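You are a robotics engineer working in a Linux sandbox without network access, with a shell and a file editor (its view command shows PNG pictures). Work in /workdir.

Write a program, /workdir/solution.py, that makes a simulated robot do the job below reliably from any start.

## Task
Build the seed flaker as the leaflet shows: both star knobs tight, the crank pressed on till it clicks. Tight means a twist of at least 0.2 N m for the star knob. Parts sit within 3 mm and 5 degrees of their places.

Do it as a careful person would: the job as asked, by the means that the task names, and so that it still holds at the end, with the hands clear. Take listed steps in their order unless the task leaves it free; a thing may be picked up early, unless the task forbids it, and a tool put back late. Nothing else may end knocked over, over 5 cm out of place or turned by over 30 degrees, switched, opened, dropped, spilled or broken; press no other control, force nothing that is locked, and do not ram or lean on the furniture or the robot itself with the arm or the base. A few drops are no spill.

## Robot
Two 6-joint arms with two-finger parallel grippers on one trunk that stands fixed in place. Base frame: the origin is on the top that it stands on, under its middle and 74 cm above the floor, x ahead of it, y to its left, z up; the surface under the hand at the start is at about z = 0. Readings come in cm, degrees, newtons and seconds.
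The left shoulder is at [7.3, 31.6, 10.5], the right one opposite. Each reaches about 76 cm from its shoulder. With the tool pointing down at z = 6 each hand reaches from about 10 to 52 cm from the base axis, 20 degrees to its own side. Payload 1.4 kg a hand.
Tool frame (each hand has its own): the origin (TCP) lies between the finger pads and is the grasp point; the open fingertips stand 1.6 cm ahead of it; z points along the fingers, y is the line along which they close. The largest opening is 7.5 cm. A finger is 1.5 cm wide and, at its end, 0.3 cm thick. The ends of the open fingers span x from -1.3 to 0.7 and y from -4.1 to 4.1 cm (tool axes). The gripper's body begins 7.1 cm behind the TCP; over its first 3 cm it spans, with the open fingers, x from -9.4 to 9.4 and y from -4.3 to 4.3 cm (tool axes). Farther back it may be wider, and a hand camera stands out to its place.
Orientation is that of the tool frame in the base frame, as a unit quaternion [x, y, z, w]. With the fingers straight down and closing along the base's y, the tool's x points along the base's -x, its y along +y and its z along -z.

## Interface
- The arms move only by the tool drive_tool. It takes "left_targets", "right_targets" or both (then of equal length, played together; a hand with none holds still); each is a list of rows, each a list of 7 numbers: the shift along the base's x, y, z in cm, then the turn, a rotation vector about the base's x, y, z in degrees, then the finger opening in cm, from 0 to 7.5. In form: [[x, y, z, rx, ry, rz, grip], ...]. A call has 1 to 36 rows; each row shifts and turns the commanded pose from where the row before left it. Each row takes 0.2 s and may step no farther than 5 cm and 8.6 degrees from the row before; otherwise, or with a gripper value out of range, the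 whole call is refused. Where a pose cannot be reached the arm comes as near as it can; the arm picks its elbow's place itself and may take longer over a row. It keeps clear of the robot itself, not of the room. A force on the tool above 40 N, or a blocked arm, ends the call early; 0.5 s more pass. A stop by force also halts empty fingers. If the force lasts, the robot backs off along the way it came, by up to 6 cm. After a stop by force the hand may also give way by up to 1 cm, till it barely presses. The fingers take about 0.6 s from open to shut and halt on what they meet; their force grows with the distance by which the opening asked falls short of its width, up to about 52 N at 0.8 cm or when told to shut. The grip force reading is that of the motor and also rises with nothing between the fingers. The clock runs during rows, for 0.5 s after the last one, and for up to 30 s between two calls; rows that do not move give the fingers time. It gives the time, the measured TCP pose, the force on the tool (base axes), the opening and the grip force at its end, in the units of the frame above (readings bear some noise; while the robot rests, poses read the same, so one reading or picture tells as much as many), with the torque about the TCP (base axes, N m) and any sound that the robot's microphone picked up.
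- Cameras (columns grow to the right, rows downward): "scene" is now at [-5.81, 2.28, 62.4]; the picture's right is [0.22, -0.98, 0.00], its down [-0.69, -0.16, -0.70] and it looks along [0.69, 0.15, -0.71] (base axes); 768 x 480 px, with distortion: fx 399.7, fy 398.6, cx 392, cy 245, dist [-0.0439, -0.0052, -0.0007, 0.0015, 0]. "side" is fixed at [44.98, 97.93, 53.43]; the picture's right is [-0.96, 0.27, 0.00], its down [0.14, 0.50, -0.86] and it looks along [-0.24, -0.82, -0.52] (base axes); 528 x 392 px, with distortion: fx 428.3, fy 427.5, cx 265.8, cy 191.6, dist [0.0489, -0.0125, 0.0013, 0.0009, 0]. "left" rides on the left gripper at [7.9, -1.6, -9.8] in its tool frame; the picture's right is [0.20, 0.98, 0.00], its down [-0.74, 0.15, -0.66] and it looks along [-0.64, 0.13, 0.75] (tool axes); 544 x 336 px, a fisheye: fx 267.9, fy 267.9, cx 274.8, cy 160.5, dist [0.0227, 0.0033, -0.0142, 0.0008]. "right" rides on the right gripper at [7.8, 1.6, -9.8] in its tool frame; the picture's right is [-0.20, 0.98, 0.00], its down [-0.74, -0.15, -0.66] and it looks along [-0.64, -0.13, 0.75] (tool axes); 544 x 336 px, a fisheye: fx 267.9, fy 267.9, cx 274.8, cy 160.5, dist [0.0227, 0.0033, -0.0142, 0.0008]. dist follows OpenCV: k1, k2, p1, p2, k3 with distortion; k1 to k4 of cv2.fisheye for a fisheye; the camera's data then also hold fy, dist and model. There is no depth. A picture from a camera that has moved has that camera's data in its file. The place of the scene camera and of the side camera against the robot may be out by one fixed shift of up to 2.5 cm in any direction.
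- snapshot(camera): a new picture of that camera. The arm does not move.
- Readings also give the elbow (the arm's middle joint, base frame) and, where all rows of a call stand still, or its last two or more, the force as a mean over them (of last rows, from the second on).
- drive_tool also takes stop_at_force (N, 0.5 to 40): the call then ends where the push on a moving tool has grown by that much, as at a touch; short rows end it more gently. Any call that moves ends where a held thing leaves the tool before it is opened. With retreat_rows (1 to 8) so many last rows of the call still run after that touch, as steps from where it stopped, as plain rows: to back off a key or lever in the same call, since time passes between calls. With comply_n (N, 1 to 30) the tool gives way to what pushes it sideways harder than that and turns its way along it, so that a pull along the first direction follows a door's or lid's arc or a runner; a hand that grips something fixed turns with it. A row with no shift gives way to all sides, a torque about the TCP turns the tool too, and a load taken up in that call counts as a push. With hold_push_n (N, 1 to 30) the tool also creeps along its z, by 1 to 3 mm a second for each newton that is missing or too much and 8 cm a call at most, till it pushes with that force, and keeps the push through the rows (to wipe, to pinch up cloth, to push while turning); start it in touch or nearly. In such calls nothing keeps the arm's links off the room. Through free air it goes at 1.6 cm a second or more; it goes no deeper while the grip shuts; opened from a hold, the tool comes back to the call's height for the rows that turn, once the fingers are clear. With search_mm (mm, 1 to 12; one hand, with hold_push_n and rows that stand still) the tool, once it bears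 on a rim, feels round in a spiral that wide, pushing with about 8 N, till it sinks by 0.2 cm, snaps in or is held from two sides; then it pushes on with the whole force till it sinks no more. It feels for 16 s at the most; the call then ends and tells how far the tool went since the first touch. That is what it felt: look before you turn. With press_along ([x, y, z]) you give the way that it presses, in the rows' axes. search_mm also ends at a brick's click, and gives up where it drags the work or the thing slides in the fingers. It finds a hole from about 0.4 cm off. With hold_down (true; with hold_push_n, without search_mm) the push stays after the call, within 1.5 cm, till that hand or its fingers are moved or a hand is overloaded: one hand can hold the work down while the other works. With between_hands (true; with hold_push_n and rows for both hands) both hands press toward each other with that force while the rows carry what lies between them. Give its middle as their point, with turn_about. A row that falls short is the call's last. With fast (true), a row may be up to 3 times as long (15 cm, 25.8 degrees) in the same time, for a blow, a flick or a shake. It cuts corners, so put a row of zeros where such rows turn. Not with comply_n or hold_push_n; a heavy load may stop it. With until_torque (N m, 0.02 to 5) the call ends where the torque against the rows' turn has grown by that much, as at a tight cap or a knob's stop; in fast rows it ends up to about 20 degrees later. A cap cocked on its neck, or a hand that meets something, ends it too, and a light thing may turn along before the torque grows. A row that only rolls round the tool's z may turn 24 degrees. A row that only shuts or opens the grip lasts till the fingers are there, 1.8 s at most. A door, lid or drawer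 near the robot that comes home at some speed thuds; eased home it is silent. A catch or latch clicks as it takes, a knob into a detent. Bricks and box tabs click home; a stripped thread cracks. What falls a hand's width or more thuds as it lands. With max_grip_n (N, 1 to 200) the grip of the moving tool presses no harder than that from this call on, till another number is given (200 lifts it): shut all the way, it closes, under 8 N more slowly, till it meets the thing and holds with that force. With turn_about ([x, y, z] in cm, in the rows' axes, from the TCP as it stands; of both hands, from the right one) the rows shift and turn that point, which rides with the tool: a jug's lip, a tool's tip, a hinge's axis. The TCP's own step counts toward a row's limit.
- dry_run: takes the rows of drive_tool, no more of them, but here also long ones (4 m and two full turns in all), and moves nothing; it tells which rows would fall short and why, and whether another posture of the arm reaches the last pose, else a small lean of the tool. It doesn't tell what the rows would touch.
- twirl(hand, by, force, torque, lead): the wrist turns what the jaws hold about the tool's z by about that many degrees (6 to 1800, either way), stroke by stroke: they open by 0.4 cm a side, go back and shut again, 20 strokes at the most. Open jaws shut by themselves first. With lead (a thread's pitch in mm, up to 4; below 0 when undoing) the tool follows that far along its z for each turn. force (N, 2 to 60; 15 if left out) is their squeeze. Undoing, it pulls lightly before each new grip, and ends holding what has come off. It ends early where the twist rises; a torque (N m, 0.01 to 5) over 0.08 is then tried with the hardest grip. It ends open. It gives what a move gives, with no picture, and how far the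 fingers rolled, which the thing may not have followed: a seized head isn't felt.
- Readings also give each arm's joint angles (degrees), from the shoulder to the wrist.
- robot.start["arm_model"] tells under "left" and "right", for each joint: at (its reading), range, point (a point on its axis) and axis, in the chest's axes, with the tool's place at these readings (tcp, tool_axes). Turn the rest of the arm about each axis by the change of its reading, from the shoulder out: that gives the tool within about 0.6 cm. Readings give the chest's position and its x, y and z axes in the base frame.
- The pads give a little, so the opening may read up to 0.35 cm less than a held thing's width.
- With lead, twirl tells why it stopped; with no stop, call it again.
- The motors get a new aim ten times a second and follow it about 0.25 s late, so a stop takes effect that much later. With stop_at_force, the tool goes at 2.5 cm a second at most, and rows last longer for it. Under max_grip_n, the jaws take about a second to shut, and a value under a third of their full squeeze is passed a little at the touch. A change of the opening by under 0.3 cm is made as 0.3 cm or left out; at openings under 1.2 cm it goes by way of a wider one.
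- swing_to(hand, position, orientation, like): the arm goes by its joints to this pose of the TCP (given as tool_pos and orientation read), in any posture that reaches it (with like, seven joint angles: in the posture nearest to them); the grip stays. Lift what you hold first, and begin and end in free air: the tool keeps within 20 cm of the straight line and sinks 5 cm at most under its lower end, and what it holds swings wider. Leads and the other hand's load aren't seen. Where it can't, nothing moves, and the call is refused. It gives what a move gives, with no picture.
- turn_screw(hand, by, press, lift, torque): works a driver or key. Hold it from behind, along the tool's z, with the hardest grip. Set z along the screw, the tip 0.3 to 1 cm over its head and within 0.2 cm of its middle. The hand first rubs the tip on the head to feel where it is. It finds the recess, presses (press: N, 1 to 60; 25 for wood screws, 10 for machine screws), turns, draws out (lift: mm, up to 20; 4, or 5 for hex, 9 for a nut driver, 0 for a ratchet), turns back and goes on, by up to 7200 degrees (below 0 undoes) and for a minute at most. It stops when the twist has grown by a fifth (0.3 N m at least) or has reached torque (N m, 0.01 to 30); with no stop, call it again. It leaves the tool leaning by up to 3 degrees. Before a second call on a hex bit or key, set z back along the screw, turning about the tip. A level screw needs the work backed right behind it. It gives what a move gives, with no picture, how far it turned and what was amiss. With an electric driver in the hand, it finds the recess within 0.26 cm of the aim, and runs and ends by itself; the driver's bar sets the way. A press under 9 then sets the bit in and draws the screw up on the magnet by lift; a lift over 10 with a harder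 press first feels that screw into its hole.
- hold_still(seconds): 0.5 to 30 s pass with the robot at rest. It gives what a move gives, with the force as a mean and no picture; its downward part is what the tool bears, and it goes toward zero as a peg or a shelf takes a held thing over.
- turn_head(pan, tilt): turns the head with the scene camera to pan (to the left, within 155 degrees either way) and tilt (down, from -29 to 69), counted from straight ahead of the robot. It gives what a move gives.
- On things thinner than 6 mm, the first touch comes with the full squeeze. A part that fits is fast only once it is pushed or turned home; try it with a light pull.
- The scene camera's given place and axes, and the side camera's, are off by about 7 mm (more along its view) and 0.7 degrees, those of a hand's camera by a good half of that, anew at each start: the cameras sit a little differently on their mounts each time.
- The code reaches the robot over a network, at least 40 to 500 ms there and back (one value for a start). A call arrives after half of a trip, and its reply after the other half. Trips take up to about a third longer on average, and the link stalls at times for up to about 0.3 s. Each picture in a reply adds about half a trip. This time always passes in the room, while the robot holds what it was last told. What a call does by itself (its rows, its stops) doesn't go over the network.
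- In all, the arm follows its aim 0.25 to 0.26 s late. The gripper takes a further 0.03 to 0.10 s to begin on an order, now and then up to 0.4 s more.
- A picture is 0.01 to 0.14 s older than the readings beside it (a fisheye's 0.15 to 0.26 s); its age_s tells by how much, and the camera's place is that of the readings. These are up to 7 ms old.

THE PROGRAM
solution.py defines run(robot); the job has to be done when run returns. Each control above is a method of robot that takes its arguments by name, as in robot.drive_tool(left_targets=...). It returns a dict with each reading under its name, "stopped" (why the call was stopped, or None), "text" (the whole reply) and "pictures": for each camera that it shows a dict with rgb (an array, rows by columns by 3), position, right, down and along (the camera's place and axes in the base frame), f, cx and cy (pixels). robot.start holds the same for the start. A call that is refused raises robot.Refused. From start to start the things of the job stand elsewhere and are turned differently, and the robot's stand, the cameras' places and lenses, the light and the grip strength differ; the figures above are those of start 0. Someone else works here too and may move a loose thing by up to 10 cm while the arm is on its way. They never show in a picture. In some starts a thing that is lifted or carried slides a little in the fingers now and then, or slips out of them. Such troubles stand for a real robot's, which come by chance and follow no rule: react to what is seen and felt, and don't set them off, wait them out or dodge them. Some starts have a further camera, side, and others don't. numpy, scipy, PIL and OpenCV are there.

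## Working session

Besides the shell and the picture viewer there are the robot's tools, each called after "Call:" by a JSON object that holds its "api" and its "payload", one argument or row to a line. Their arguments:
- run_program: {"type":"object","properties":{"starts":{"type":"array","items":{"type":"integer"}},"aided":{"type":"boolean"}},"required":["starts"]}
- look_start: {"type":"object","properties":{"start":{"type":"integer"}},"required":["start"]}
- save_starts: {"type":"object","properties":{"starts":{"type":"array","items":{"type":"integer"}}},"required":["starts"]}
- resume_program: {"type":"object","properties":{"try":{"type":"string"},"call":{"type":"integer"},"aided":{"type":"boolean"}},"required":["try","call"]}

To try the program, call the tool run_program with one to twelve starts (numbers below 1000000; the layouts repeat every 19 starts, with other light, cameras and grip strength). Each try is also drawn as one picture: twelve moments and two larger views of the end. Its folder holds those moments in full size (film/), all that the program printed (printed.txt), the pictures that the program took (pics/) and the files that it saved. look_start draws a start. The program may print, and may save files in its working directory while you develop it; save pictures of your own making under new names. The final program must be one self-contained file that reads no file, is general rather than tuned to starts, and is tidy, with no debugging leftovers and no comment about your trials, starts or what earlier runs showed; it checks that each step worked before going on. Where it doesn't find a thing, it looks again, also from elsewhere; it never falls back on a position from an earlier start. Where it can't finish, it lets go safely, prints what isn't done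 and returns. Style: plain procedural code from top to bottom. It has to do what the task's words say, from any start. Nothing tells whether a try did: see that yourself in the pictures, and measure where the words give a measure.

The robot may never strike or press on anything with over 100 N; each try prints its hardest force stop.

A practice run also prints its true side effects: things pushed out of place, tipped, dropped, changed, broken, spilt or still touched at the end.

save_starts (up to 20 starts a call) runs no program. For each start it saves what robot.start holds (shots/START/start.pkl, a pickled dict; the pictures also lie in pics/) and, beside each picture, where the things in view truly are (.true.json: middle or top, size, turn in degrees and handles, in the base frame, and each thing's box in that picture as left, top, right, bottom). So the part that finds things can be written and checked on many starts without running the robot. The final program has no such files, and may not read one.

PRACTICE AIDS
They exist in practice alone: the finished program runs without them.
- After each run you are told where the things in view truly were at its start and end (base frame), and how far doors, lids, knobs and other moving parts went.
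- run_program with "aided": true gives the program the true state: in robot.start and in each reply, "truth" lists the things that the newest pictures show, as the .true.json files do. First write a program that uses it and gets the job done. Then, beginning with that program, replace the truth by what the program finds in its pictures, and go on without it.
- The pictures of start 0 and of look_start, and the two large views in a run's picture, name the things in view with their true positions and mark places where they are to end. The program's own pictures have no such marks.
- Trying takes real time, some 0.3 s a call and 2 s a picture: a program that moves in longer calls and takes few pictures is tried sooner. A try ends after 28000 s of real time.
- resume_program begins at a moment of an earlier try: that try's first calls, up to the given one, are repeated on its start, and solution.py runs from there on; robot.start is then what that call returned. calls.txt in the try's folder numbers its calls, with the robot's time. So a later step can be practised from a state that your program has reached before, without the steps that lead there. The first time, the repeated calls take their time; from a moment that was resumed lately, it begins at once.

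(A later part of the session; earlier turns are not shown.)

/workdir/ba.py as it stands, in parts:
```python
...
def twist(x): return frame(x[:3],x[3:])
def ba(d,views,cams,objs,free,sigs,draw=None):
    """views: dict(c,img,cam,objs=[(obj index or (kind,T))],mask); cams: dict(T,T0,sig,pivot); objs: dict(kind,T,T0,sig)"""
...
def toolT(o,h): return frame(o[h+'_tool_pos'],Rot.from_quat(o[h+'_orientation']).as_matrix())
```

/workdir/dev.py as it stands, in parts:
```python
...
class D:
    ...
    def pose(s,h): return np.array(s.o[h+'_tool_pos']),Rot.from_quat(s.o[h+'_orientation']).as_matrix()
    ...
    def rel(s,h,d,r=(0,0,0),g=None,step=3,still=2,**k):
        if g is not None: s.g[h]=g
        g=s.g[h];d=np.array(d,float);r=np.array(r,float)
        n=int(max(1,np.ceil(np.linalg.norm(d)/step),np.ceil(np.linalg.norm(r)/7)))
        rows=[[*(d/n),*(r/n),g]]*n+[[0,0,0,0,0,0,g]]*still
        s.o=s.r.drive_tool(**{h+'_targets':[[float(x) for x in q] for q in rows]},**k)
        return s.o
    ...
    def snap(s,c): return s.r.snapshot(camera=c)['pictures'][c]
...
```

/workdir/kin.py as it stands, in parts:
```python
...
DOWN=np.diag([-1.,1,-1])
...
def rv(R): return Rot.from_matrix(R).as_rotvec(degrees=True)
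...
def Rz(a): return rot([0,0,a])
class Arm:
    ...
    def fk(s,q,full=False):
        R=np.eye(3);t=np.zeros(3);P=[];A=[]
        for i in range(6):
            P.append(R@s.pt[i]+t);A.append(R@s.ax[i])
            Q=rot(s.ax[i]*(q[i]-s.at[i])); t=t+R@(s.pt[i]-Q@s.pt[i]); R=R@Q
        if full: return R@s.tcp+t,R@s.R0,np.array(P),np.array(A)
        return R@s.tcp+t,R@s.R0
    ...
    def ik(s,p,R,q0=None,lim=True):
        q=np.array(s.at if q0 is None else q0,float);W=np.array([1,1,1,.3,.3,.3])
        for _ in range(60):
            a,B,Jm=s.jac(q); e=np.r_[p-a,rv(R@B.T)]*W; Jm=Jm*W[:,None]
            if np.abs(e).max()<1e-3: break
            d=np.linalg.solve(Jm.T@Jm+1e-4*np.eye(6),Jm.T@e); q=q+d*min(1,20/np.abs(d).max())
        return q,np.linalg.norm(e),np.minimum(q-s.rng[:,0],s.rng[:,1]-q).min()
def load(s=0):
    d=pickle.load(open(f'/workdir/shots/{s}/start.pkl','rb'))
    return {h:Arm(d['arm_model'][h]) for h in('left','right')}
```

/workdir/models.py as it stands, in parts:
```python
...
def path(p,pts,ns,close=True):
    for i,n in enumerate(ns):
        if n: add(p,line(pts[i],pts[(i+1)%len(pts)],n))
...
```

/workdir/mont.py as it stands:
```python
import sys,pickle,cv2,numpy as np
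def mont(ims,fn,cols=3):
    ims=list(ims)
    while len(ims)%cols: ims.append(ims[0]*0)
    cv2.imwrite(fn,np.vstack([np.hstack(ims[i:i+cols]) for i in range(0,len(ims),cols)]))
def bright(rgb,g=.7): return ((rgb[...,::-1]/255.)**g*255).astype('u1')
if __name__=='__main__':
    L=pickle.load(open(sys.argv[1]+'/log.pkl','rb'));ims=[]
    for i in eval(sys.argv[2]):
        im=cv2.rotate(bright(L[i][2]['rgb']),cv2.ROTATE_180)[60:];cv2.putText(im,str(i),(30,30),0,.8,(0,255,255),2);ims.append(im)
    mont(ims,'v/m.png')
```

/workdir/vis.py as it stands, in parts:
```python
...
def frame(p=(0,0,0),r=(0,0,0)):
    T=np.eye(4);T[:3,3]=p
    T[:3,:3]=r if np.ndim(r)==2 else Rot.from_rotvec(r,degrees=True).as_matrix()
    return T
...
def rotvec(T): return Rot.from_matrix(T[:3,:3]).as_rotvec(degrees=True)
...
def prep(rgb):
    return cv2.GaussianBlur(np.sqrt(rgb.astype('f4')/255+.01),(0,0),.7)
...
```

View /workdir/v/m.png

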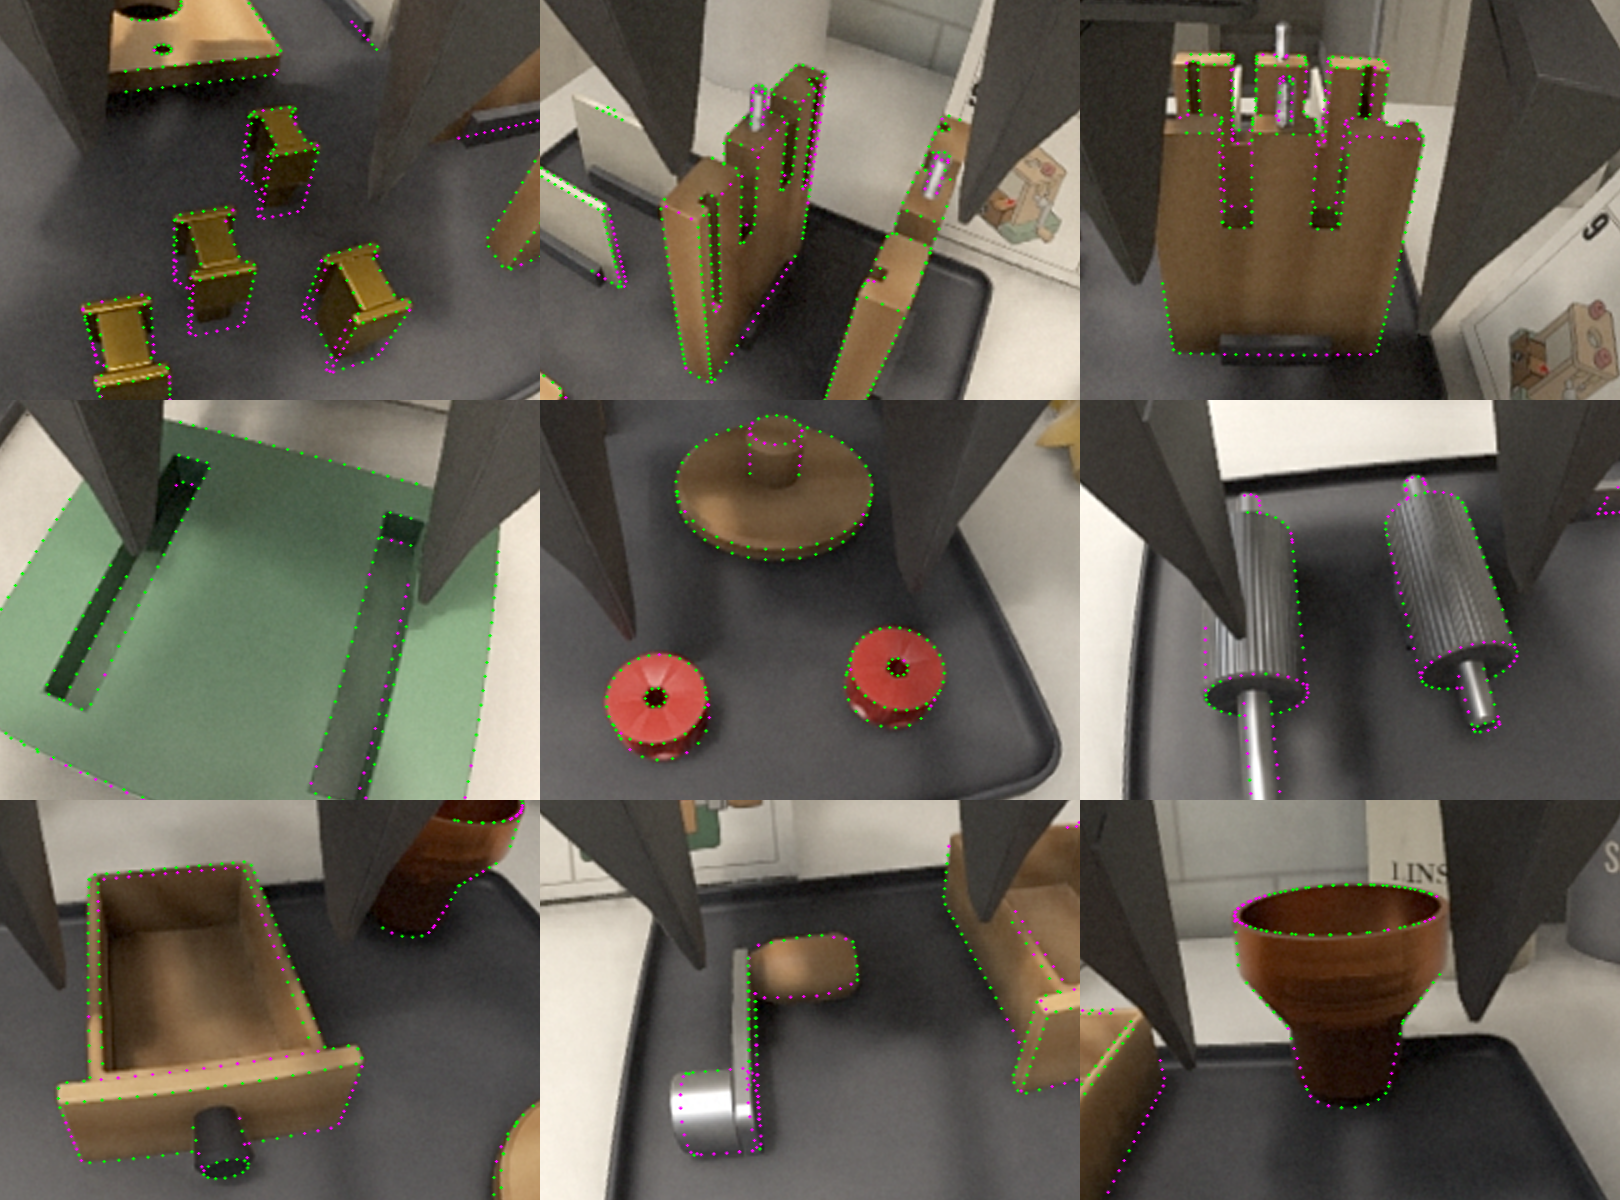

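```bash
cd /workdir; cat > cal.py <<'EOF'
from ba import *
import kin
from scipy.optimize import least_squares
d,views,cams,objs=pickle.load(open('ba1.pkl','rb'));A=kin.load()
for h in('left','right'):
    a=A[h];data=[]
    for i,(v,c) in enumerate(zip(views,cams)):
        if v['h']!=h or i in(17,34):continue
        Tr=toolT(v['o'],h);q=a.ik(Tr[:3,3],Tr[:3,:3],np.array(v['o'][h+'_joint angles'])[kin.J])[0]
        p,R,P,Ax=a.fk(q,True)
        cm=[(P[1]+P[2])/2,(P[2]+P[3])/2,P[4],P[5]+R[:,2]*4];ms=[1.4,1,.8,.8];fr=[1,2,3,5]
        tau=np.array([sum(m*np.cross(x-P[j],[0,0,-.098])@Ax[j] for x,m,f in zip(cm,ms,fr) if f>=j) for j in range(6)])
        data.append((q,tau,c['T']@inv(v['Mt'])))
    for mode in(0,1,2,3):
        def res(x,pr=1):
            r=[]
            for q,tau,Tt in data:
                p,R=a.fk(q+x[:6]+(mode>0)*x[6:12]*tau+(mode>2)*x[18:24]*np.tanh(tau/.1));T=frame(p,R)@(twist(x[12:18]) if mode>1 else np.eye(4))
                r+=[*(T[:3,3]-Tt[:3,3])/.1,*rotvec(T@inv(Tt))/.3]
            return np.r_[r,x[:6]/5,x[6:12]/1,x[12:15]/.3,x[15:18]/1,x[18:]/1] if pr else np.array(r).reshape(-1,6)*([.1]*3+[.3]*3)
        x=least_squares(res,np.zeros(24),loss='soft_l1').x;print(h,mode,x[:6*mode+6].round(2),'\n   rms',res(x,0).std(0))
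def z(i,x,y,s=40,g=.55): 
    im=cv2.rotate(bright(views[i]['c']['rgb'],g),cv2.ROTATE_180)[60:][y-s:y+s,x-s:x+s];return cv2.resize(im,(400,400),interpolation=cv2.INTER_CUBIC)
mont([z(1,278,230),z(2,325,212),z(3,290,205),z(18,115,178),z(9,480,185),z(5,510,45),z(21,480,200,60),z(37,260,130,70)],'v/m.png',4)
EOF
python3 cal.py
```

```text
left 0 [-1.28  2.02 -2.45  2.73 -4.09  1.8 ] 
   rms [0.131 0.351 0.184 0.166 0.296 0.196]
left 1 [-1.29  3.48 -4.88  2.72 -4.09  1.77  0.   -0.17  0.4   0.08 -1.28  0.  ] 
   rms [0.114 0.355 0.064 0.205 0.292 0.193]
left 2 [-1.35  2.95 -5.48  2.57 -4.12  1.67  0.   -0.14  0.6  -0.05 -0.78  0.   -0.15 -0.02  0.01 -0.03  0.1  -0.04] 
   rms [0.113 0.356 0.062 0.184 0.279 0.195]
left 3 [-1.37  2.83 -5.27  2.34 -4.15  1.66  0.   -0.14  0.6  -0.07 -0.    0.   -0.11 -0.01 -0.02 -0.08  0.25 -0.05 -0.    0.1  -0.15  0.09 -0.35 -0.  ] 
   rms [0.115 0.35  0.063 0.19  0.279 0.194]
right 0 [ 0.56  0.46 -0.51  0.68  2.23 -1.12] 
   rms [0.123 0.125 0.14  0.315 0.221 0.203]
right 1 [ 0.55  0.76 -2.71  0.71  2.23 -1.12  0.   -0.04  0.38 -0.08 -0.82 -0.  ] 
   rms [0.104 0.126 0.104 0.315 0.255 0.203]
right 2 [ 0.45  0.71 -2.81  0.72  2.22 -1.12 -0.   -0.03  0.42 -0.18 -0.56 -0.   -0.06  0.07 -0.03 -0.02 -0.05 -0.1 ] 
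   rms [0.105 0.126 0.104 0.309 0.24  0.202]
right 3 [ 0.46  0.67 -2.71  0.66  2.23 -1.12 -0.   -0.03  0.43 -0.2  -0.41 -0.   -0.05  0.07 -0.04 -0.03 -0.01 -0.1  -0.    0.03 -0.1   0.02 -0.07 -0.  ] 
   rms [0.105 0.127 0.104 0.308 0.243 0.203]
```

View /workdir/v/m.png

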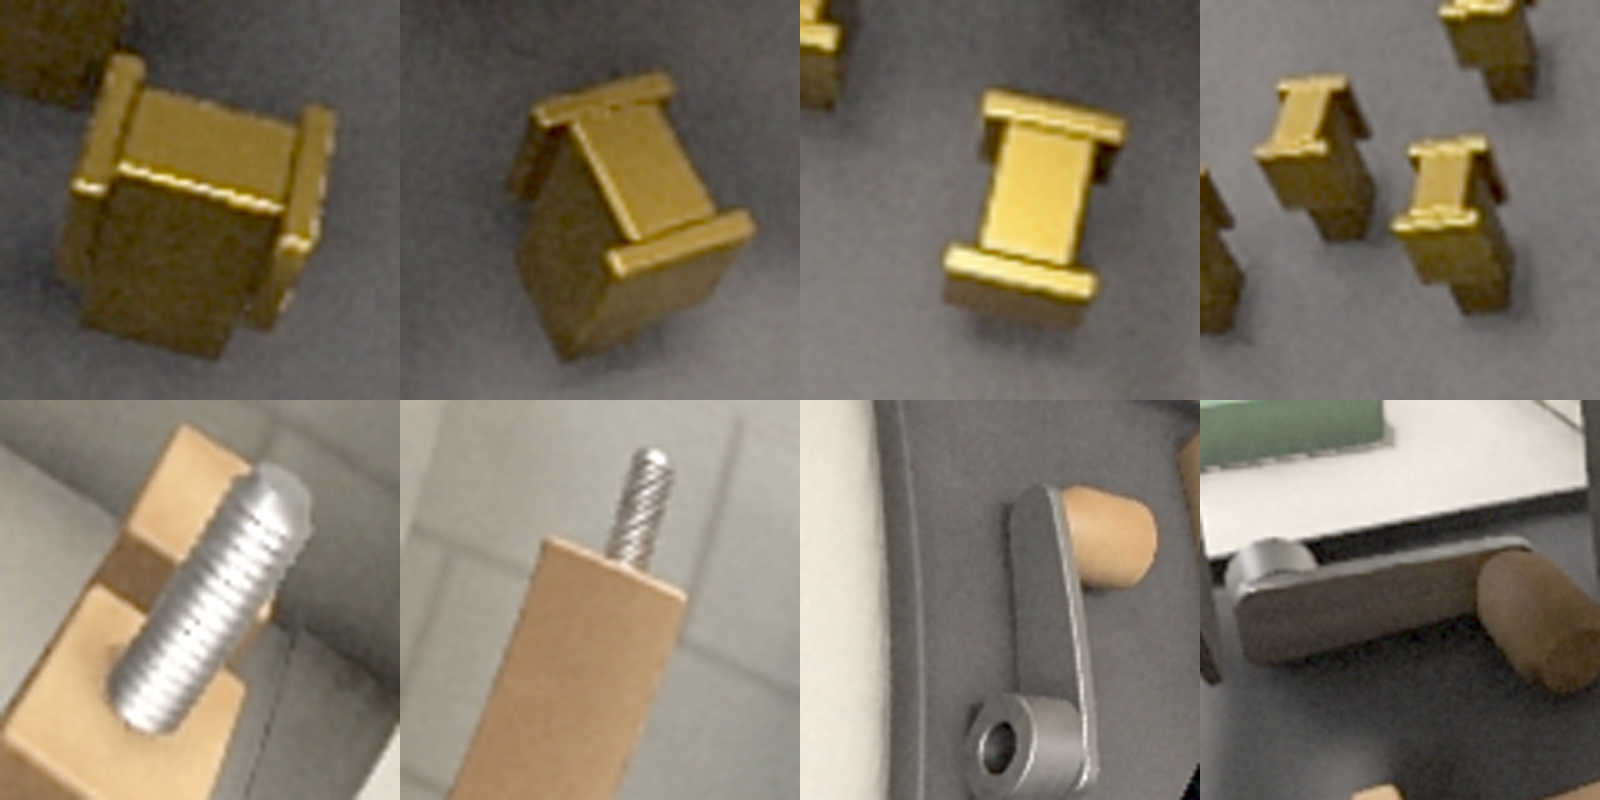

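```bash
cd /workdir
cat > solution.py <<'EOF'
import sys; sys.path.insert(0,'/workdir')
from dev import *
import pickle
def run(robot):
    d=D(robot);h='left';a=d.arm[h];cmd=list(d.pose(h));log=[]
    def to(p,R,still=1):
        o=d.rel(h,p-cmd[0],rv(R@cmd[1].T),still=still);cmd[:]=[p,R];return o
    to(np.array([25,40,15.]),DOWN);to(np.array([33,25,13.]),DOWN);to(np.array([39,20,9.]),Rz(-10)@DOWN)
    q0=a.ik(*cmd,d.q(h))[0];print(q0)
    for j,s in enumerate((.2,.2,.25,.4,.5,.5)):
        for k in [-6,-5,-4,-3,-2,-1,0,1,2,3,4,5,6,5,4,3,2,1,0]:
            q=q0.copy();q[j]+=k*s;o=to(*a.fk(q));c=d.snap(h) if k%2==0 or j==0 else None
            log.append((j,q,o,c))
    pickle.dump(log,open('log.pkl','wb'))
EOF
```

```text
(no output)
```

Call:
{"api": "run_program", "payload": {
  "starts": [0]
}}

```text
start 0: the program ran to its end; ended at 139 s after 186 calls; force stops 0; side effects: none; picture: runs/006_start0/film.png
truly, at the start (base frame, cm): flaker foot middle [40.7, 20.4, 1.3], turned 85.0 degrees; flaker side middle [44.5, 45.5, 7.0], turned -90.0 degrees; guard panel middle [42.0, 55.2, 3.4], turned -90.0 degrees; bearing block middle [33.0, 44.0, 1.9], turned -90.0 degrees; bearing block middle [27.0, 44.0, 1.9], turned -90.0 degrees; flaker side middle [44.5, 39.0, 7.0], turned 90.0 degrees; guard panel middle [47.5, 55.2, 3.4], turned -90.0 degrees; bearing block middle [33.0, 38.2, 1.9], turned -90.0 degrees; bearing block middle [27.0, 38.2, 1.9], turned -90.0 degrees; long roller middle [26.5, -4.4, 2.0], turned 0.0 degrees; short roller middle [33.2, -3.0, 2.0], turned 0.0 degrees; flaker top middle [30.5, 54.5, 1.9], turned -90.0 degrees; seed hopper middle [49.7, -21.7, 3.9], turned -171.0 degrees; hopper lid middle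 [34.8, -22.0, 2.1], turned -90.0 degrees; flake drawer middle [44.4, -11.0, 2.2], turned -90.0 degrees; star knob middle [26.0, -17.5, 1.2], turned -90.0 degrees
truly, at the end (base frame, cm): flaker foot middle [40.7, 20.4, 1.3], turned 85.0 degrees; flaker side middle [44.5, 45.5, 7.0], turned -90.0 degrees; guard panel middle [42.0, 55.2, 3.4], turned -90.0 degrees; bearing block middle [33.0, 44.0, 1.9], turned -90.0 degrees; bearing block middle [27.0, 44.0, 1.9], turned -90.0 degrees; flaker side middle [44.5, 39.0, 7.0], turned 90.0 degrees; guard panel middle [47.5, 55.2, 3.4], turned -90.0 degrees; bearing block middle [33.0, 38.2, 1.9], turned -90.0 degrees; bearing block middle [27.0, 38.2, 1.9], turned -90.0 degrees; long roller middle [26.5, -4.4, 2.0], turned 0.0 degrees; short roller middle [33.2, -3.0, 2.0], turned 0.0 degrees; flaker top middle [30.5, 54.5, 1.9], turned -90.0 degrees; seed hopper middle [49.7, -21.7, 3.9], turned -171.0 degrees; hopper lid middle [34.8, -22.0, 2.1], turned -90.0 degrees; flake drawer middle [44.4, -11.0, 2.2], turned -90.0 degrees; star knob middle [26.0, -17.5, 1.2], turned -90.0 degrees
[16.07 26.19 80.22 73.59 90.    6.08]
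```

```bash
cd /workdir; cat > t2.py <<'EOF'
from ba import *
import kin,sys
d,views,cams,objs=pickle.load(open('ba1.pkl','rb'));a=kin.load()['left'];Mt=views[0]['Mt'];mask=views[0]['mask']
L=pickle.load(open('runs/006_start0/log.pkl','rb'));off=np.array([-1.28,2.02,-2.45,2.73,-4.09,1.8])
objs=[dict(o,T0=o['T'],sig=[1e-3]*6) for o in objs];V=[];C=[];Q=[]
for j,q,o,c in L:
    Tr=toolT(o,'left');qr=a.ik(Tr[:3,3],Tr[:3,:3],q)[0];Q.append(qr)
    if c: T=frame(*a.fk(qr+off))@Mt;V.append(dict(c=c,img=prep(c['rgb']),cam=len(C),objs=[0,1,2,9,5,7],mask=mask));C.append(dict(T=T,T0=T,sig=[1,1,1,3,3,3]))
ba(d,V,C,objs,[],[5,4,3,2,2,1,1,.7]);k=0;out={}
for (j,q,o,c),qr in zip(L,Q):
    s=f'{qr[j]-q[j]:.2f}'
    if c: T=C[k]['T']@inv(Mt);k+=1;qt=a.ik(T[:3,3],T[:3,:3],q)[0];s+=f'({(qt-qr-off)[j]:.2f})'
    out.setdefault(j,[]).append(s)
for j in out: print(j,' '.join(out[j]))
for j,q,o,c in L[19:57:2]: print(np.array(o['left_joint angles'])[kin.J]-q,o['left_wrist_force'],o['time'])
EOF
python3 t2.py
```

```text
n 23433 mad 0.19392149150371552

0 0.55(-0.75) 0.38(-0.80) 0.17(-0.80) 0.07(-1.01) -0.03(-1.06) -0.13(-1.17) -0.14(-1.36) -0.29(-1.75) -0.09(-1.90) -0.33(-1.66) -0.38(-0.74) -0.13(-1.27) -0.22(-1.15) -0.02(-1.06) 0.03(-1.27) 0.17(-0.98) 0.25(-1.12) 0.35(-0.82) 0.34(-0.80)
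1 0.83(-0.19) 0.52 0.36(-0.24) 0.22 -0.07(-0.20) -0.30 -0.41(-0.24) -0.49 -0.76(-0.26) -0.67 -0.78(-0.11) -0.72 -0.88(-0.19) -0.60 -0.47(-0.15) -0.21 -0.05(-0.13) 0.15 0.34(-0.12)
2 -0.15(-0.47) -0.35 -0.51(-0.49) -0.76 -0.34(-0.28) -0.49 -0.29(-0.19) -0.55 -0.27(-0.14) -0.41 -0.25(0.01) -0.51 -0.28(-0.03) -0.05 0.01(-0.06) -0.03 -0.06(-0.16) 0.05 0.16(-0.13)
3 0.59(0.52) 0.11 0.18(0.53) 0.08 -0.10(0.32) -0.34 0.28(0.26) 0.01 -0.43(0.26) 0.24 -0.00(0.07) 0.14 -0.25(0.13) 0.30 0.48(0.07) -0.02 0.50(0.21) 0.17 0.67(0.21)
4 0.62(-0.66) 0.12 -0.16(-1.21) -0.34 -0.59(-0.07) -0.13 -0.29(-0.03) -0.21 -0.46(-0.02) -0.26 -0.54(0.02) -0.43 -0.37(-0.00) 0.15 0.43(0.02) 0.70 0.48(-0.00) 0.56 0.43(0.08)
5 0.47(-1.28) 0.00 -0.34(-1.24) -0.10 -0.62(-1.10) -0.39 -0.28(-1.26) -0.15 -0.66(-1.07) -0.48 -0.36(-1.24) -0.18 -0.04(-1.09) 0.40 0.52(-0.97) 0.48 0.25(-1.01) 0.47 0.26(-0.92)
[ 0.225  0.811 -0.122  0.111 -0.001  0.119] [1.7, -1.4, -0.7] 30.0
[ 0.325  0.311 -0.022  0.011 -0.001  0.119] [0.3, -0.1, -0.2] 32.2
[ 0.125 -0.089 -0.022  0.011 -0.001  0.119] [0.2, -0.5, 0.8] 34.5
[ 0.225 -0.389 -0.022  0.311 -0.001  0.119] [-2.8, 0.0, -0.9] 36.7
[ 0.225 -0.789 -0.022  0.211 -0.001  0.119] [-0.3, -0.4, 0.4] 39.0
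[ 0.225 -0.689 -0.022  0.211 -0.001  0.119] [-1.5, 0.7, -0.4] 41.3
[ 0.225 -0.789 -0.022  0.211 -0.001  0.119] [-1.8, 0.8, 0.4] 43.6
[ 0.225 -0.389 -0.022  0.211 -0.001  0.119] [-0.4, 1.1, 0.1] 45.9
[ 0.225  0.011 -0.022  0.211 -0.001  0.119] [-0.2, 0.2, 0.6] 48.1
[ 0.225  0.411 -0.122  0.411 -0.001  0.119] [-1.1, 0.2, -0.8] 50.4
[ 0.325  0.411 -0.372  0.311  0.099  0.119] [1.1, -0.2, -0.6] 52.8
[ 0.125  0.311 -0.672  0.211 -0.001  0.119] [1.4, -1.0, -0.5] 55.1
[ 0.125  0.311 -0.572  0.111 -0.001  0.119] [1.9, -1.2, 0.4] 57.4
[ 0.125  0.311 -0.472  0.111 -0.001  0.119] [1.3, -0.7, -0.2] 59.6
[ 0.125  0.311 -0.472  0.011 -0.001  0.119] [1.5, 0.0, 1.0] 62.0
[ 0.125  0.311 -0.472  0.011 -0.001  0.119] [1.2, -0.4, 0.4] 64.3
[ 0.225  0.311  0.028  0.111 -0.001  0.119] [-1.5, -0.9, -1.1] 66.5
[ 0.125  0.311 -0.072  0.311 -0.001  0.119] [-2.2, 0.8, -1.6] 68.9
[ 0.125  0.311  0.128  0.411 -0.001  0.119] [-1.9, -0.4, -1.3] 71.5
```

```bash
cd /workdir; cat >> t2.py <<'EOF'
k=0;print()
for (j,q,o,c),qr in zip(L,Q):
    if c:
        T=C[k]['T']@inv(Mt);k+=1;qt=a.ik(T[:3,3],T[:3,:3],q)[0];Tr=frame(*a.fk(qr+off))
        if j in(0,3,4): print(j,(q-L[6][1])[j].round(2),(qr-L[6][1])[j].round(2),(qt-qr-off).round(2),(T[:3,3]-Tr[:3,3]).round(2),np.mean(np.concatenate([(w>.3)&(abs(f)<.7) for _,f,w in V[k-1]['draw']])).round(2))
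EOF
python3 t2.py | tail -39
```

```text
0 -1.2 -0.65 [-0.75 -0.25 -0.04  0.24  0.04 -1.03] [0.06 0.54 0.17] 0.72
0 -1.0 -0.62 [-0.8  -0.28  0.    0.21  0.01 -1.08] [0.07 0.57 0.17] 0.72
0 -0.8 -0.63 [-0.8  -0.25 -0.04  0.25  0.02 -1.06] [0.07 0.57 0.17] 0.73
0 -0.6 -0.53 [-1.01 -0.31  0.04  0.16 -0.06 -1.15] [0.1  0.67 0.17] 0.64
0 -0.4 -0.43 [-1.06 -0.38  0.13  0.06 -0.1  -1.22] [0.12 0.69 0.17] 0.66
0 -0.2 -0.33 [-1.17 -0.24 -0.04  0.22 -0.15 -1.22] [0.13 0.74 0.17] 0.63
0 0.0 -0.14 [-1.36 -0.2  -0.06  0.23 -0.4  -1.34] [0.16 0.79 0.16] 0.61
0 0.2 -0.09 [-1.75  0.08 -0.55  0.81 -1.14 -1.78] [0.14 0.85 0.25] 0.39
0 0.4 0.31 [-1.9   0.21 -0.72  0.75 -1.23 -1.95] [0.27 0.89 0.23] 0.5
0 0.6 0.27 [-1.66 -0.07 -0.45  0.52 -1.32 -1.66] [0.2  0.71 0.28] 0.36
0 0.8 0.42 [-0.74 -0.82  0.76 -0.52 -0.03 -0.53] [0.05 0.48 0.15] 0.38
0 1.0 0.87 [-1.27 -0.12 -0.22  0.4  -0.26 -1.15] [0.16 0.76 0.18] 0.62
0 1.2 0.98 [-1.15 -0.56  0.32 -0.07 -0.43 -1.04] [0.1  0.64 0.21] 0.43
0 1.0 0.98 [-1.06 -0.48  0.17  0.1  -0.31 -0.97] [0.08 0.62 0.22] 0.44
0 0.8 0.83 [-1.27 -0.32  0.06  0.21 -0.42 -1.38] [0.12 0.74 0.19] 0.61
0 0.6 0.77 [-0.98 -0.31  0.07  0.23 -0.08 -1.08] [0.07 0.65 0.17] 0.72
0 0.4 0.65 [-1.12 -0.11 -0.19  0.38 -0.35 -1.23] [0.12 0.65 0.17] 0.61
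0 0.2 0.55 [-0.82 -0.2  -0.06  0.28 -0.01 -1.11] [0.08 0.57 0.15] 0.68
0 0.0 0.34 [-0.8  -0.3   0.08  0.13  0.05 -1.11] [0.08 0.58 0.14] 0.73
3 -2.4 -1.81 [-0.84  0.07 -0.39  0.52  0.01 -0.94] [0.11 0.58 0.13] 0.76
3 -1.6 -1.42 [-0.81  0.19 -0.57  0.53  0.07 -0.9 ] [0.18 0.55 0.13] 0.73
3 -0.8 -0.9 [-0.88 -0.05 -0.23  0.32  0.01 -1.08] [0.14 0.6  0.13] 0.77
3 0.0 0.28 [-0.92 -0.11 -0.19  0.26  0.05 -1.02] [0.16 0.62 0.14] 0.75
3 0.8 0.37 [-0.77 -0.09 -0.24  0.26  0.1  -0.99] [0.15 0.55 0.15] 0.72
3 1.6 1.6 [-0.88 -0.23 -0.04  0.07  0.03 -1.11] [0.16 0.59 0.14] 0.73
3 2.4 2.15 [-0.91 -0.18 -0.09  0.13  0.11 -1.05] [0.17 0.62 0.13] 0.72
3 1.6 2.08 [-1.12 -0.3   0.04  0.07 -0.08 -1.14] [0.17 0.7  0.16] 0.71
3 0.8 1.3 [-0.87 -0.12 -0.13  0.21  0.08 -1.09] [0.14 0.6  0.13] 0.72
3 0.0 0.67 [-0.87 -0.21 -0.08  0.21  0.07 -1.08] [0.12 0.61 0.16] 0.72
4 -3.0 -2.38 [-1.46  0.22 -0.58  0.8  -0.66 -1.61] [0.17 0.79 0.17] 0.59
4 -2.0 -2.16 [-1.76  0.26 -0.62  0.83 -1.21 -2.03] [0.19 0.84 0.18] 0.56
4 -1.0 -1.59 [-0.97 -0.08 -0.21  0.28 -0.07 -1.18] [0.16 0.63 0.14] 0.66
4 0.0 -0.29 [-0.9  -0.11 -0.15  0.21 -0.03 -1.07] [0.15 0.59 0.13] 0.73
4 1.0 0.54 [-0.86 -0.14 -0.15  0.26 -0.02 -1.05] [0.12 0.58 0.15] 0.73
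4 2.0 1.46 [-0.79 -0.23 -0.03  0.14  0.02 -0.99] [0.11 0.55 0.15] 0.73
4 3.0 2.63 [-0.85 -0.33  0.16 -0.03 -0.   -1.07] [0.1  0.58 0.13] 0.74
4 2.0 2.43 [-0.98 -0.16 -0.13  0.24  0.02 -1.08] [0.14 0.66 0.16] 0.74
4 1.0 1.48 [-0.96 -0.12 -0.25  0.34 -0.   -1.16] [0.15 0.65 0.18] 0.69
4 0.0 0.43 [-0.87 -0.17 -0.07  0.14  0.08 -1.06] [0.14 0.61 0.13] 0.74
```

```bash
cd /workdir; cat > cal.py <<'EOF'
from ba import *
import kin
from scipy.optimize import least_squares
d,views,cams,objs=pickle.load(open('ba1.pkl','rb'));A=kin.load()
for h in('left','right'):
    a=A[h];data=[]
    for i,(v,c) in enumerate(zip(views,cams)):
        if v['h']!=h or i in(17,34):continue
        Tr=toolT(v['o'],h);q=a.ik(Tr[:3,3],Tr[:3,:3],np.array(v['o'][h+'_joint angles'])[kin.J])[0]
        p,R,P,Ax=a.fk(q,True)
        cm=[(P[1]+P[2])/2,(P[2]+P[3])/2,P[4],P[5]+R[:,2]*4];ms=[1.4,1,.8,.8];fr=[1,2,3,5]
        tau=np.array([sum(m*np.cross(x-P[j],[0,0,-.098])@Ax[j] for x,m,f in zip(cm,ms,fr) if f>=j) for j in range(6)])
        data.append((q,tau,c['T']@inv(v['Mt'])))
    qm=np.mean([x[0] for x in data],0)
    for name,on in(('off',[0]),('+sag',[0,1]),('+gain',[0,2]),('+base',[0,3]),('sag gain',[0,1,2]),('sag base',[0,1,3]),('all',[0,1,2,3,4])):
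        m=np.repeat([k in on for k in range(5)],6)
        def res(x,pr=1):
            r=[];x=x*m
            for q,tau,Tt in data:
                p,R=a.fk(q+x[:6]+x[6:12]*tau+x[12:18]*(q-qm)/100);B=at(*a.pt[0]);T=B@twist(x[18:24]*[1,1,1,1,1,0])@inv(B)@frame(p,R)@twist(x[24:])
                r+=[*(T[:3,3]-Tt[:3,3])/.07,*rotvec(T@inv(Tt))/.2]
            return np.r_[r,x[:6]/5,x[6:12]/1,x[12:18]/3,x[18:24]/1,x[24:]/.3] if pr else np.array(r).reshape(-1,6)*([.07]*3+[.2]*3)
        x=least_squares(res,np.zeros(30),loss='soft_l1').x;print(h,name,x[m].round(2),'\n   rms',res(x,0).std(0))
EOF
python3 cal.py
```

```text
left off [-1.25  2.04 -2.47  2.75 -4.09  1.81] 
   rms [0.131 0.352 0.185 0.162 0.296 0.196]
left +sag [-1.28  3.47 -5.04  2.73 -4.08  1.78  0.   -0.16  0.43  0.09 -1.62 -0.  ] 
   rms [0.113 0.354 0.065 0.212 0.294 0.193]
left +gain [-1.46  2.11 -2.51  2.76 -4.1   1.71 -2.26 -2.07  0.17 -0.02 -0.19 -0.58] 
   rms [0.103 0.114 0.067 0.192 0.28  0.47 ]
left +base [-1.44  0.24 -0.24  2.69 -4.03  1.6   0.99  0.29 -0.22 -0.02 -0.33  0.  ] 
   rms [0.096 0.095 0.052 0.142 0.285 0.196]
left sag gain [-1.45  2.66 -4.54  2.65 -4.09  1.72 -0.   -0.07  0.35  0.17  0.08  0.   -2.27 -0.76  0.58  0.87 -0.15 -0.58] 
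   rms [0.099 0.118 0.054 0.187 0.261 0.472]
left sag base [-1.4   0.26 -0.79  2.35 -4.08  1.65  0.   -0.    0.12  0.33  0.33 -0.    0.99  0.34 -0.17  0.04 -0.33  0.  ] 
   rms [0.081 0.095 0.049 0.123 0.29  0.197]
left all [-1.4   1.34 -1.49  2.07 -4.1   1.63 -0.   -0.09  0.22  0.47  0.12 -0.   -0.46  0.95  0.18  0.62 -0.51 -0.22  0.84  0.32 -0.01  0.02 -0.35  0.    0.02 -0.02
  0.02 -0.06 -0.03 -0.  ] 
   rms [0.08  0.094 0.043 0.121 0.263 0.193]
right off [ 0.55  0.45 -0.51  0.69  2.22 -1.12] 
   rms [0.122 0.125 0.139 0.314 0.221 0.202]
right +sag [ 0.55  0.73 -2.84  0.73  2.23 -1.13 -0.   -0.03  0.4  -0.12 -1.03 -0.  ] 
   rms [0.104 0.126 0.105 0.31  0.248 0.203]
right +gain [ 0.59  0.6  -0.73  0.82  2.27 -1.1  -1.09  0.58  1.01  0.25  1.09  0.03] 
   rms [0.095 0.082 0.099 0.318 0.287 0.249]
right +base [ 0.34  0.    1.14 -0.09  1.83 -1.23  0.42  0.3   0.26 -0.15 -0.51  0.  ] 
   rms [0.095 0.08  0.073 0.271 0.22  0.185]
right sag gain [ 0.59  0.23 -2.63  0.24  2.28 -1.11  0.    0.04  0.33  0.7  -0.08 -0.   -1.1   0.44  1.55  2.46  0.97 -0.02] 
   rms [0.068 0.094 0.082 0.303 0.214 0.251]
right sag base [ 0.4  -0.31 -0.96  0.2   1.81 -1.17  0.    0.03  0.33  0.03 -0.9   0.    0.47  0.28  0.09 -0.12 -0.61  0.  ] 
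   rms [0.071 0.085 0.06  0.237 0.188 0.182]
right all [ 0.43 -1.01 -0.44  0.46  1.82 -1.13 -0.    0.13  0.16  0.49 -0.05  0.    0.08 -0.58  0.81  1.35  0.58  0.03  0.49  0.27 -0.22 -0.05 -0.66  0.   -0.08 -0.01
 -0.13  0.03 -0.15 -0.  ] 
   rms [0.056 0.083 0.052 0.222 0.168 0.182]
```

```bash
cd /workdir
cat > solution.py <<'EOF'
import sys; sys.path.insert(0,'/workdir')
from dev import *
import pickle
def run(robot):
    d=D(robot);h='left';a=d.arm[h];cmd=list(d.pose(h));log=[]
    def to(p,R,still=1,**k):
        o=d.rel(h,p-cmd[0],rv(R@cmd[1].T),still=still,**k);cmd[:]=[p,R];return o
    def qs(Q):
        rows=[]
        for q in Q:
            p,R=a.fk(q);rows.append([float(x) for x in(*(p-cmd[0]),*rv(R@cmd[1].T),d.g[h])]);cmd[:]=[p,R]
        d.o=robot.drive_tool(left_targets=rows)
    def qr(): return a.ik(*d.pose(h),d.q(h))[0]
    to(np.array([25,40,15.]),DOWN);to(np.array([24,19,13.]),DOWN)
    q0=a.ik(*cmd,d.q(h))[0];print(q0);rng=np.random.default_rng(0)
    E=np.array([1,-1,-1,1,1,1])
    for name,prof in(('fast',[2,2,0,0]),('med',[2,2,1.33,.67,0,0]),('slow',[2,2,1.6,1.3,1,.75,.5,.25,0,0]),('decay',[2,2,-1.5,-1.5,1.1,1.1,-.8,-.8,.6,.6,-.45,-.45,.3,.3,0]),('ease',[2,2,1,.5,.25,.12,.05,0,0])):
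        R=[]
        for k in range(7):
            q=q0+rng.uniform(-.5,.5,6);qs([q+E*s for s in prof]);R.append(qr()-q)
        print(name,np.mean(R,0),np.std(R,0))
    a0=qr();d.o=robot.hold_still(seconds=3);print('creep',qr()-a0)
    for k in range(10):
        o=to(cmd[0]+[0,0,-.3],cmd[1],still=0);print('down',d.pose(h)[0]-cmd[0],qr()-a.ik(*cmd,d.q(h))[0])
    d.g[h]=0;to(np.array([24,19,4.]),DOWN)
    for k in range(12):
        o=to(cmd[0]+[0,0,-.5],cmd[1],still=3);print('press',cmd[0],d.pose(h)[0],o['left_wrist_force'],o['left_wrist_torque'],qr()-a.ik(*cmd,d.q(h))[0],o['stopped'])
        if o['stopped'] or o['left_wrist_force'][2]>25: break
    for k in range(5):
        o=to(cmd[0]+[0,.5,0],cmd[1],still=3);print('drag',cmd[0],d.pose(h)[0],o['left_wrist_force'],o['left_wrist_torque'],qr()-a.ik(*cmd,d.q(h))[0],o['stopped'])
    print(o['text'])
EOF
```

```text
(no output)
```

Call:
{"api": "run_program", "payload": {
  "starts": [0]
}}

```text
start 0: the program ran to its end; ended at 125 s after 65 calls; force stops 0; side effects: none; picture: runs/007_start0/film.png
truly, at the start (base frame, cm): flaker foot middle [40.7, 20.4, 1.3], turned 85.0 degrees; flaker side middle [44.5, 45.5, 7.0], turned -90.0 degrees; guard panel middle [42.0, 55.2, 3.4], turned -90.0 degrees; bearing block middle [33.0, 44.0, 1.9], turned -90.0 degrees; bearing block middle [27.0, 44.0, 1.9], turned -90.0 degrees; flaker side middle [44.5, 39.0, 7.0], turned 90.0 degrees; guard panel middle [47.5, 55.2, 3.4], turned -90.0 degrees; bearing block middle [33.0, 38.2, 1.9], turned -90.0 degrees; bearing block middle [27.0, 38.2, 1.9], turned -90.0 degrees; long roller middle [26.5, -4.4, 2.0], turned 0.0 degrees; short roller middle [33.2, -3.0, 2.0], turned 0.0 degrees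; flaker top middle [30.5, 54.5, 1.9], turned -90.0 degrees; seed hopper middle [49.7, -21.7, 3.9], turned -171.0 degrees; hopper lid middle [34.8, -22.0, 2.1], turned -90.0 degrees; flake drawer middle [44.4, -11.0, 2.2], turned -90.0 degrees; star knob middle [26.0, -17.5, 1.2], turned -90.0 degrees
truly, at the end (base frame, cm): flaker foot middle [40.7, 20.4, 1.3], turned 85.0 degrees; flaker side middle [44.5, 45.5, 7.0], turned -90.0 degrees; guard panel middle [42.0, 55.2, 3.4], turned -90.0 degrees; bearing block middle [33.0, 44.0, 1.9], turned -90.0 degrees; bearing block middle [27.0, 44.0, 1.9], turned -90.0 degrees; flaker side middle [44.5, 39.0, 7.0], turned 90.0 degrees; guard panel middle [47.5, 55.2, 3.4], turned -90.0 degrees; bearing block middle [33.0, 38.2, 1.9], turned -90.0 degrees; bearing block middle [27.0, 38.2, 1.9], turned -90.0 degrees; long roller middle [26.5, -4.4, 2.0], turned 0.0 degrees; short roller middle [33.2, -3.0, 2.0], turned 0.0 degrees; flaker top middle [30.5, 54.5, 1.9], turned -90.0 degrees; seed hopper middle [49.7, -21.7, 3.9], turned -171.0 degrees; hopper lid middle [34.8, -22.0, 2.1], turned -90.0 degrees; flake drawer middle [44.4, -11.0, 2.2], turned -90.0 degrees; star knob middle [26.0, -17.5, 1.2], turned -90.0 degrees
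56  0.5   0.51  0.15] None
press [24. 19.  2.] [24.23 19.13  2.25] [0.1, -0.4, 1.3] [0.04, 0.03, 0.02] [-0.2  -0.22 -0.49  0.45  0.51  0.03] None
press [24.  19.   1.5] [24.25 19.07  1.76] [-0.5, 0.1, 2.1] [0.02, 0.02, 0.02] [-0.09 -0.15 -0.59  0.48  0.51  0.14] None
press [24. 19.  1.] [24.25 19.07  1.54] [0.9, -0.5, 4.8] [0.03, -0.03, 0.05] [-0.09 -0.47 -0.98  1.2   0.51  0.14] None
press [24.  19.   0.5] [24.25 19.06  1.51] [1.0, 0.0, 8.4] [0.07, -0.02, 0.05] [-0.07 -1.02 -1.64  2.4   0.51  0.16] None
press [24. 19.  0.] [24.25 19.07  1.48] [-0.6, 1.0, 13.5] [0.06, 0.01, 0.02] [-0.16 -1.65 -2.21  3.55  0.41  0.07] None
press [24.  19.  -0.5] [24.24 19.09  1.46] [1.0, 0.8, 17.1] [0.05, -0.01, 0.0] [-0.53 -2.28 -2.77  4.75 -0.11 -0.3 ] None
press [24. 19. -1.] [24.24 19.08  1.4 ] [1.6, 0.9, 22.6] [0.03, -0.03, 0.01] [-0.44 -2.83 -3.37  5.94 -0.   -0.21] None
press [24.  19.  -1.5] [24.15 19.07  1.36] [-0.1, 2.0, 26.3] [0.08, -0.02, 0.03] [-0.47 -3.61 -3.76  7.12 -0.26 -0.47] None
drag [24.  19.5 -1.5] [24.09 19.23  1.3 ] [1.8, 1.3, 25.9] [0.07, 0.0, 0.02] [-0.26 -3.22 -3.95  7.04 -1.08 -0.15] None
drag [24.  20.  -1.5] [24.05 19.34  1.25] [1.9, 1.5, 26.7] [0.06, 0.03, 0.02] [-0.08 -3.18 -3.84  6.6  -2.07  0.16] None
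drag [24.  20.5 -1.5] [24.06 19.45  1.26] [0.8, 0.4, 25.9] [0.0, -0.03, 0.01] [-0.04 -3.29 -3.75  6.15 -3.24  0.33] None
drag [24.  21.  -1.5] [24.1  19.48  1.25] [0.7, -1.7, 25.1] [-0.01, -0.02, 0.02] [-0.01 -2.94 -3.95  5.86 -4.66  0.49] None
drag [24.  21.5 -1.5] [24.07 19.59  1.25] [-0.2, -1.4, 25.2] [-0.01, -0.01, 0.01] [ 0.01 -3.22 -3.62  5.28 -5.91  0.77] None
time: 125.3
left_tool_pos: [24.07, 19.59, 1.25]
left_orientation: [-0.006, 0.999, -0.053, -0.006]
left_wrist_force: [-0.2, -1.4, 25.2]
left_mean force: [0.5, -2.39, 24.79]
left_wrist_torque: [-0.01, -0.01, 0.01]
left_grip_width: 0.0
left_grip_force: 40.0
left_joint angles: [20.8, -0.6, 0.0, 132.2, 46.8, 84.1, 21.6]
left_elbow: [7.61, 29.38, 36.9]
right_tool_pos: [39.71, -29.58, 12.42]
right_orientation: [0.001, 1.0, 0.004, -0.008]
right_wrist_force: [0.5, -0.4, 0.1]
right_mean force: [-0.22, 0.28, 0.1]
right_wrist_torque: [0.0, 0.0, 0.01]
right_grip_width: 7.5
right_grip_force: 0.1
right_joint angles: [0.4, 25.5, 0.0, 73.7, 81.8, 89.5, 0.5]
right_elbow: [19.41, -29.89, 34.29]
left joints allow a turn about the tool's z of: [150.0, -100.0]
chest position: [-0.01, 0.01, 10.51]
chest axes: [[1.0, 0.0, 0.0002], [0.0, 1.0, 0.0002], [-0.0002, -0.0002, 1.0]]
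head pan, tilt: [12.6, 45.3]
```

```bash
cd /workdir; head -40 runs/007_start0/printed.txt
```

```text
[ 26.14  -4.94 108.19  76.74  90.    26.15]
fast [ 0.34 -0.38 -0.72  0.38  0.37  0.32] [0.24 0.15 0.22 0.12 0.14 0.31]
med [ 0.19 -0.46 -0.39  0.29  0.38  0.22] [0.09 0.16 0.11 0.06 0.09 0.15]
slow [ 0.21 -0.29 -0.61  0.42  0.55  0.21] [0.17 0.17 0.12 0.15 0.11 0.2 ]
decay [-0.19  0.28 -0.14  0.09  0.02 -0.24] [0.06 0.17 0.13 0.11 0.13 0.05]
ease [ 0.08 -0.29 -0.45  0.31  0.49  0.12] [0.07 0.12 0.12 0.1  0.1  0.13]
creep [-0.03  0.01  0.06 -0.07 -0.   -0.03]
down [0.13 0.05 0.24] [ 0.16 -0.11 -0.55  0.32  0.62  0.22]
down [0.15 0.08 0.3 ] [ 0.08 -0.11 -0.69  0.46  0.62  0.14]
down [0.09 0.08 0.23] [ 0.14 -0.23 -0.42  0.31  0.62  0.2 ]
down [0.17 0.08 0.28] [ 0.06 -0.09 -0.67  0.41  0.62  0.12]
down [0.23 0.07 0.33] [ 0.02  0.03 -0.88  0.51  0.62  0.08]
down [0.21 0.04 0.29] [ 0.1   0.01 -0.78  0.43  0.62  0.16]
down [0.16 0.12 0.24] [-0.01 -0.16 -0.51  0.33  0.62  0.05]
down [0.23 0.08 0.32] [ 0.   -0.01 -0.83  0.5   0.62  0.06]
down [0.19 0.1  0.23] [ 0.   -0.1  -0.54  0.3   0.62  0.06]
down [0.16 0.1  0.32] [ 0.03 -0.19 -0.67  0.51  0.62  0.09]
press [24.  19.   3.5] [24.25 19.1   3.8 ] [-1.2, -0.4, 1.3] [0.01, 0.03, 0.02] [-0.09 -0.1  -0.72  0.61  0.61  0.14] None
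press [24. 19.  3.] [24.19 19.1   3.31] [-0.8, 0.4, 0.2] [0.04, -0.01, 0.05] [-0.03 -0.25 -0.61  0.64  0.61  0.2 ] None
press [24.  19.   2.5] [24.22 19.08  2.77] [0.0, -1.2, 1.3] [0.02, 0.0, 0.06] [-0.08 -0.19 -0.56  0.5   0.51  0.15] None
press [24. 19.  2.] [24.23 19.13  2.25] [0.1, -0.4, 1.3] [0.04, 0.03, 0.02] [-0.2  -0.22 -0.49  0.45  0.51  0.03] None
press [24.  19.   1.5] [24.25 19.07  1.76] [-0.5, 0.1, 2.1] [0.02, 0.02, 0.02] [-0.09 -0.15 -0.59  0.48  0.51  0.14] None
press [24. 19.  1.] [24.25 19.07  1.54] [0.9, -0.5, 4.8] [0.03, -0.03, 0.05] [-0.09 -0.47 -0.98  1.2   0.51  0.14] None
press [24.  19.   0.5] [24.25 19.06  1.51] [1.0, 0.0, 8.4] [0.07, -0.02, 0.05] [-0.07 -1.02 -1.64  2.4   0.51  0.16] None
press [24. 19.  0.] [24.25 19.07  1.48] [-0.6, 1.0, 13.5] [0.06, 0.01, 0.02] [-0.16 -1.65 -2.21  3.55  0.41  0.07] None
press [24.  19.  -0.5] [24.24 19.09  1.46] [1.0, 0.8, 17.1] [0.05, -0.01, 0.0] [-0.53 -2.28 -2.77  4.75 -0.11 -0.3 ] None
press [24. 19. -1.] [24.24 19.08  1.4 ] [1.6, 0.9, 22.6] [0.03, -0.03, 0.01] [-0.44 -2.83 -3.37  5.94 -0.   -0.21] None
press [24.  19.  -1.5] [24.15 19.07  1.36] [-0.1, 2.0, 26.3] [0.08, -0.02, 0.03] [-0.47 -3.61 -3.76  7.12 -0.26 -0.47] None
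drag [24.  19.5 -1.5] [24.09 19.23  1.3 ] [1.8, 1.3, 25.9] [0.07, 0.0, 0.02] [-0.26 -3.22 -3.95  7.04 -1.08 -0.15] None
drag [24.  20.  -1.5] [24.05 19.34  1.25] [1.9, 1.5, 26.7] [0.06, 0.03, 0.02] [-0.08 -3.18 -3.84  6.6  -2.07  0.16] None
drag [24.  20.5 -1.5] [24.06 19.45  1.26] [0.8, 0.4, 25.9] [0.0, -0.03, 0.01] [-0.04 -3.29 -3.75  6.15 -3.24  0.33] None
drag [24.  21.  -1.5] [24.1  19.48  1.25] [0.7, -1.7, 25.1] [-0.01, -0.02, 0.02] [-0.01 -2.94 -3.95  5.86 -4.66  0.49] None
drag [24.  21.5 -1.5] [24.07 19.59  1.25] [-0.2, -1.4, 25.2] [-0.01, -0.01, 0.01] [ 0.01 -3.22 -3.62  5.28 -5.91  0.77] None
time: 125.3
left_tool_pos: [24.07, 19.59, 1.25]
left_orientation: [-0.006, 0.999, -0.053, -0.006]
left_wrist_force: [-0.2, -1.4, 25.2]
left_mean force: [0.5, -2.39, 24.79]
left_wrist_torque: [-0.01, -0.01, 0.01]
left_grip_width: 0.0
```

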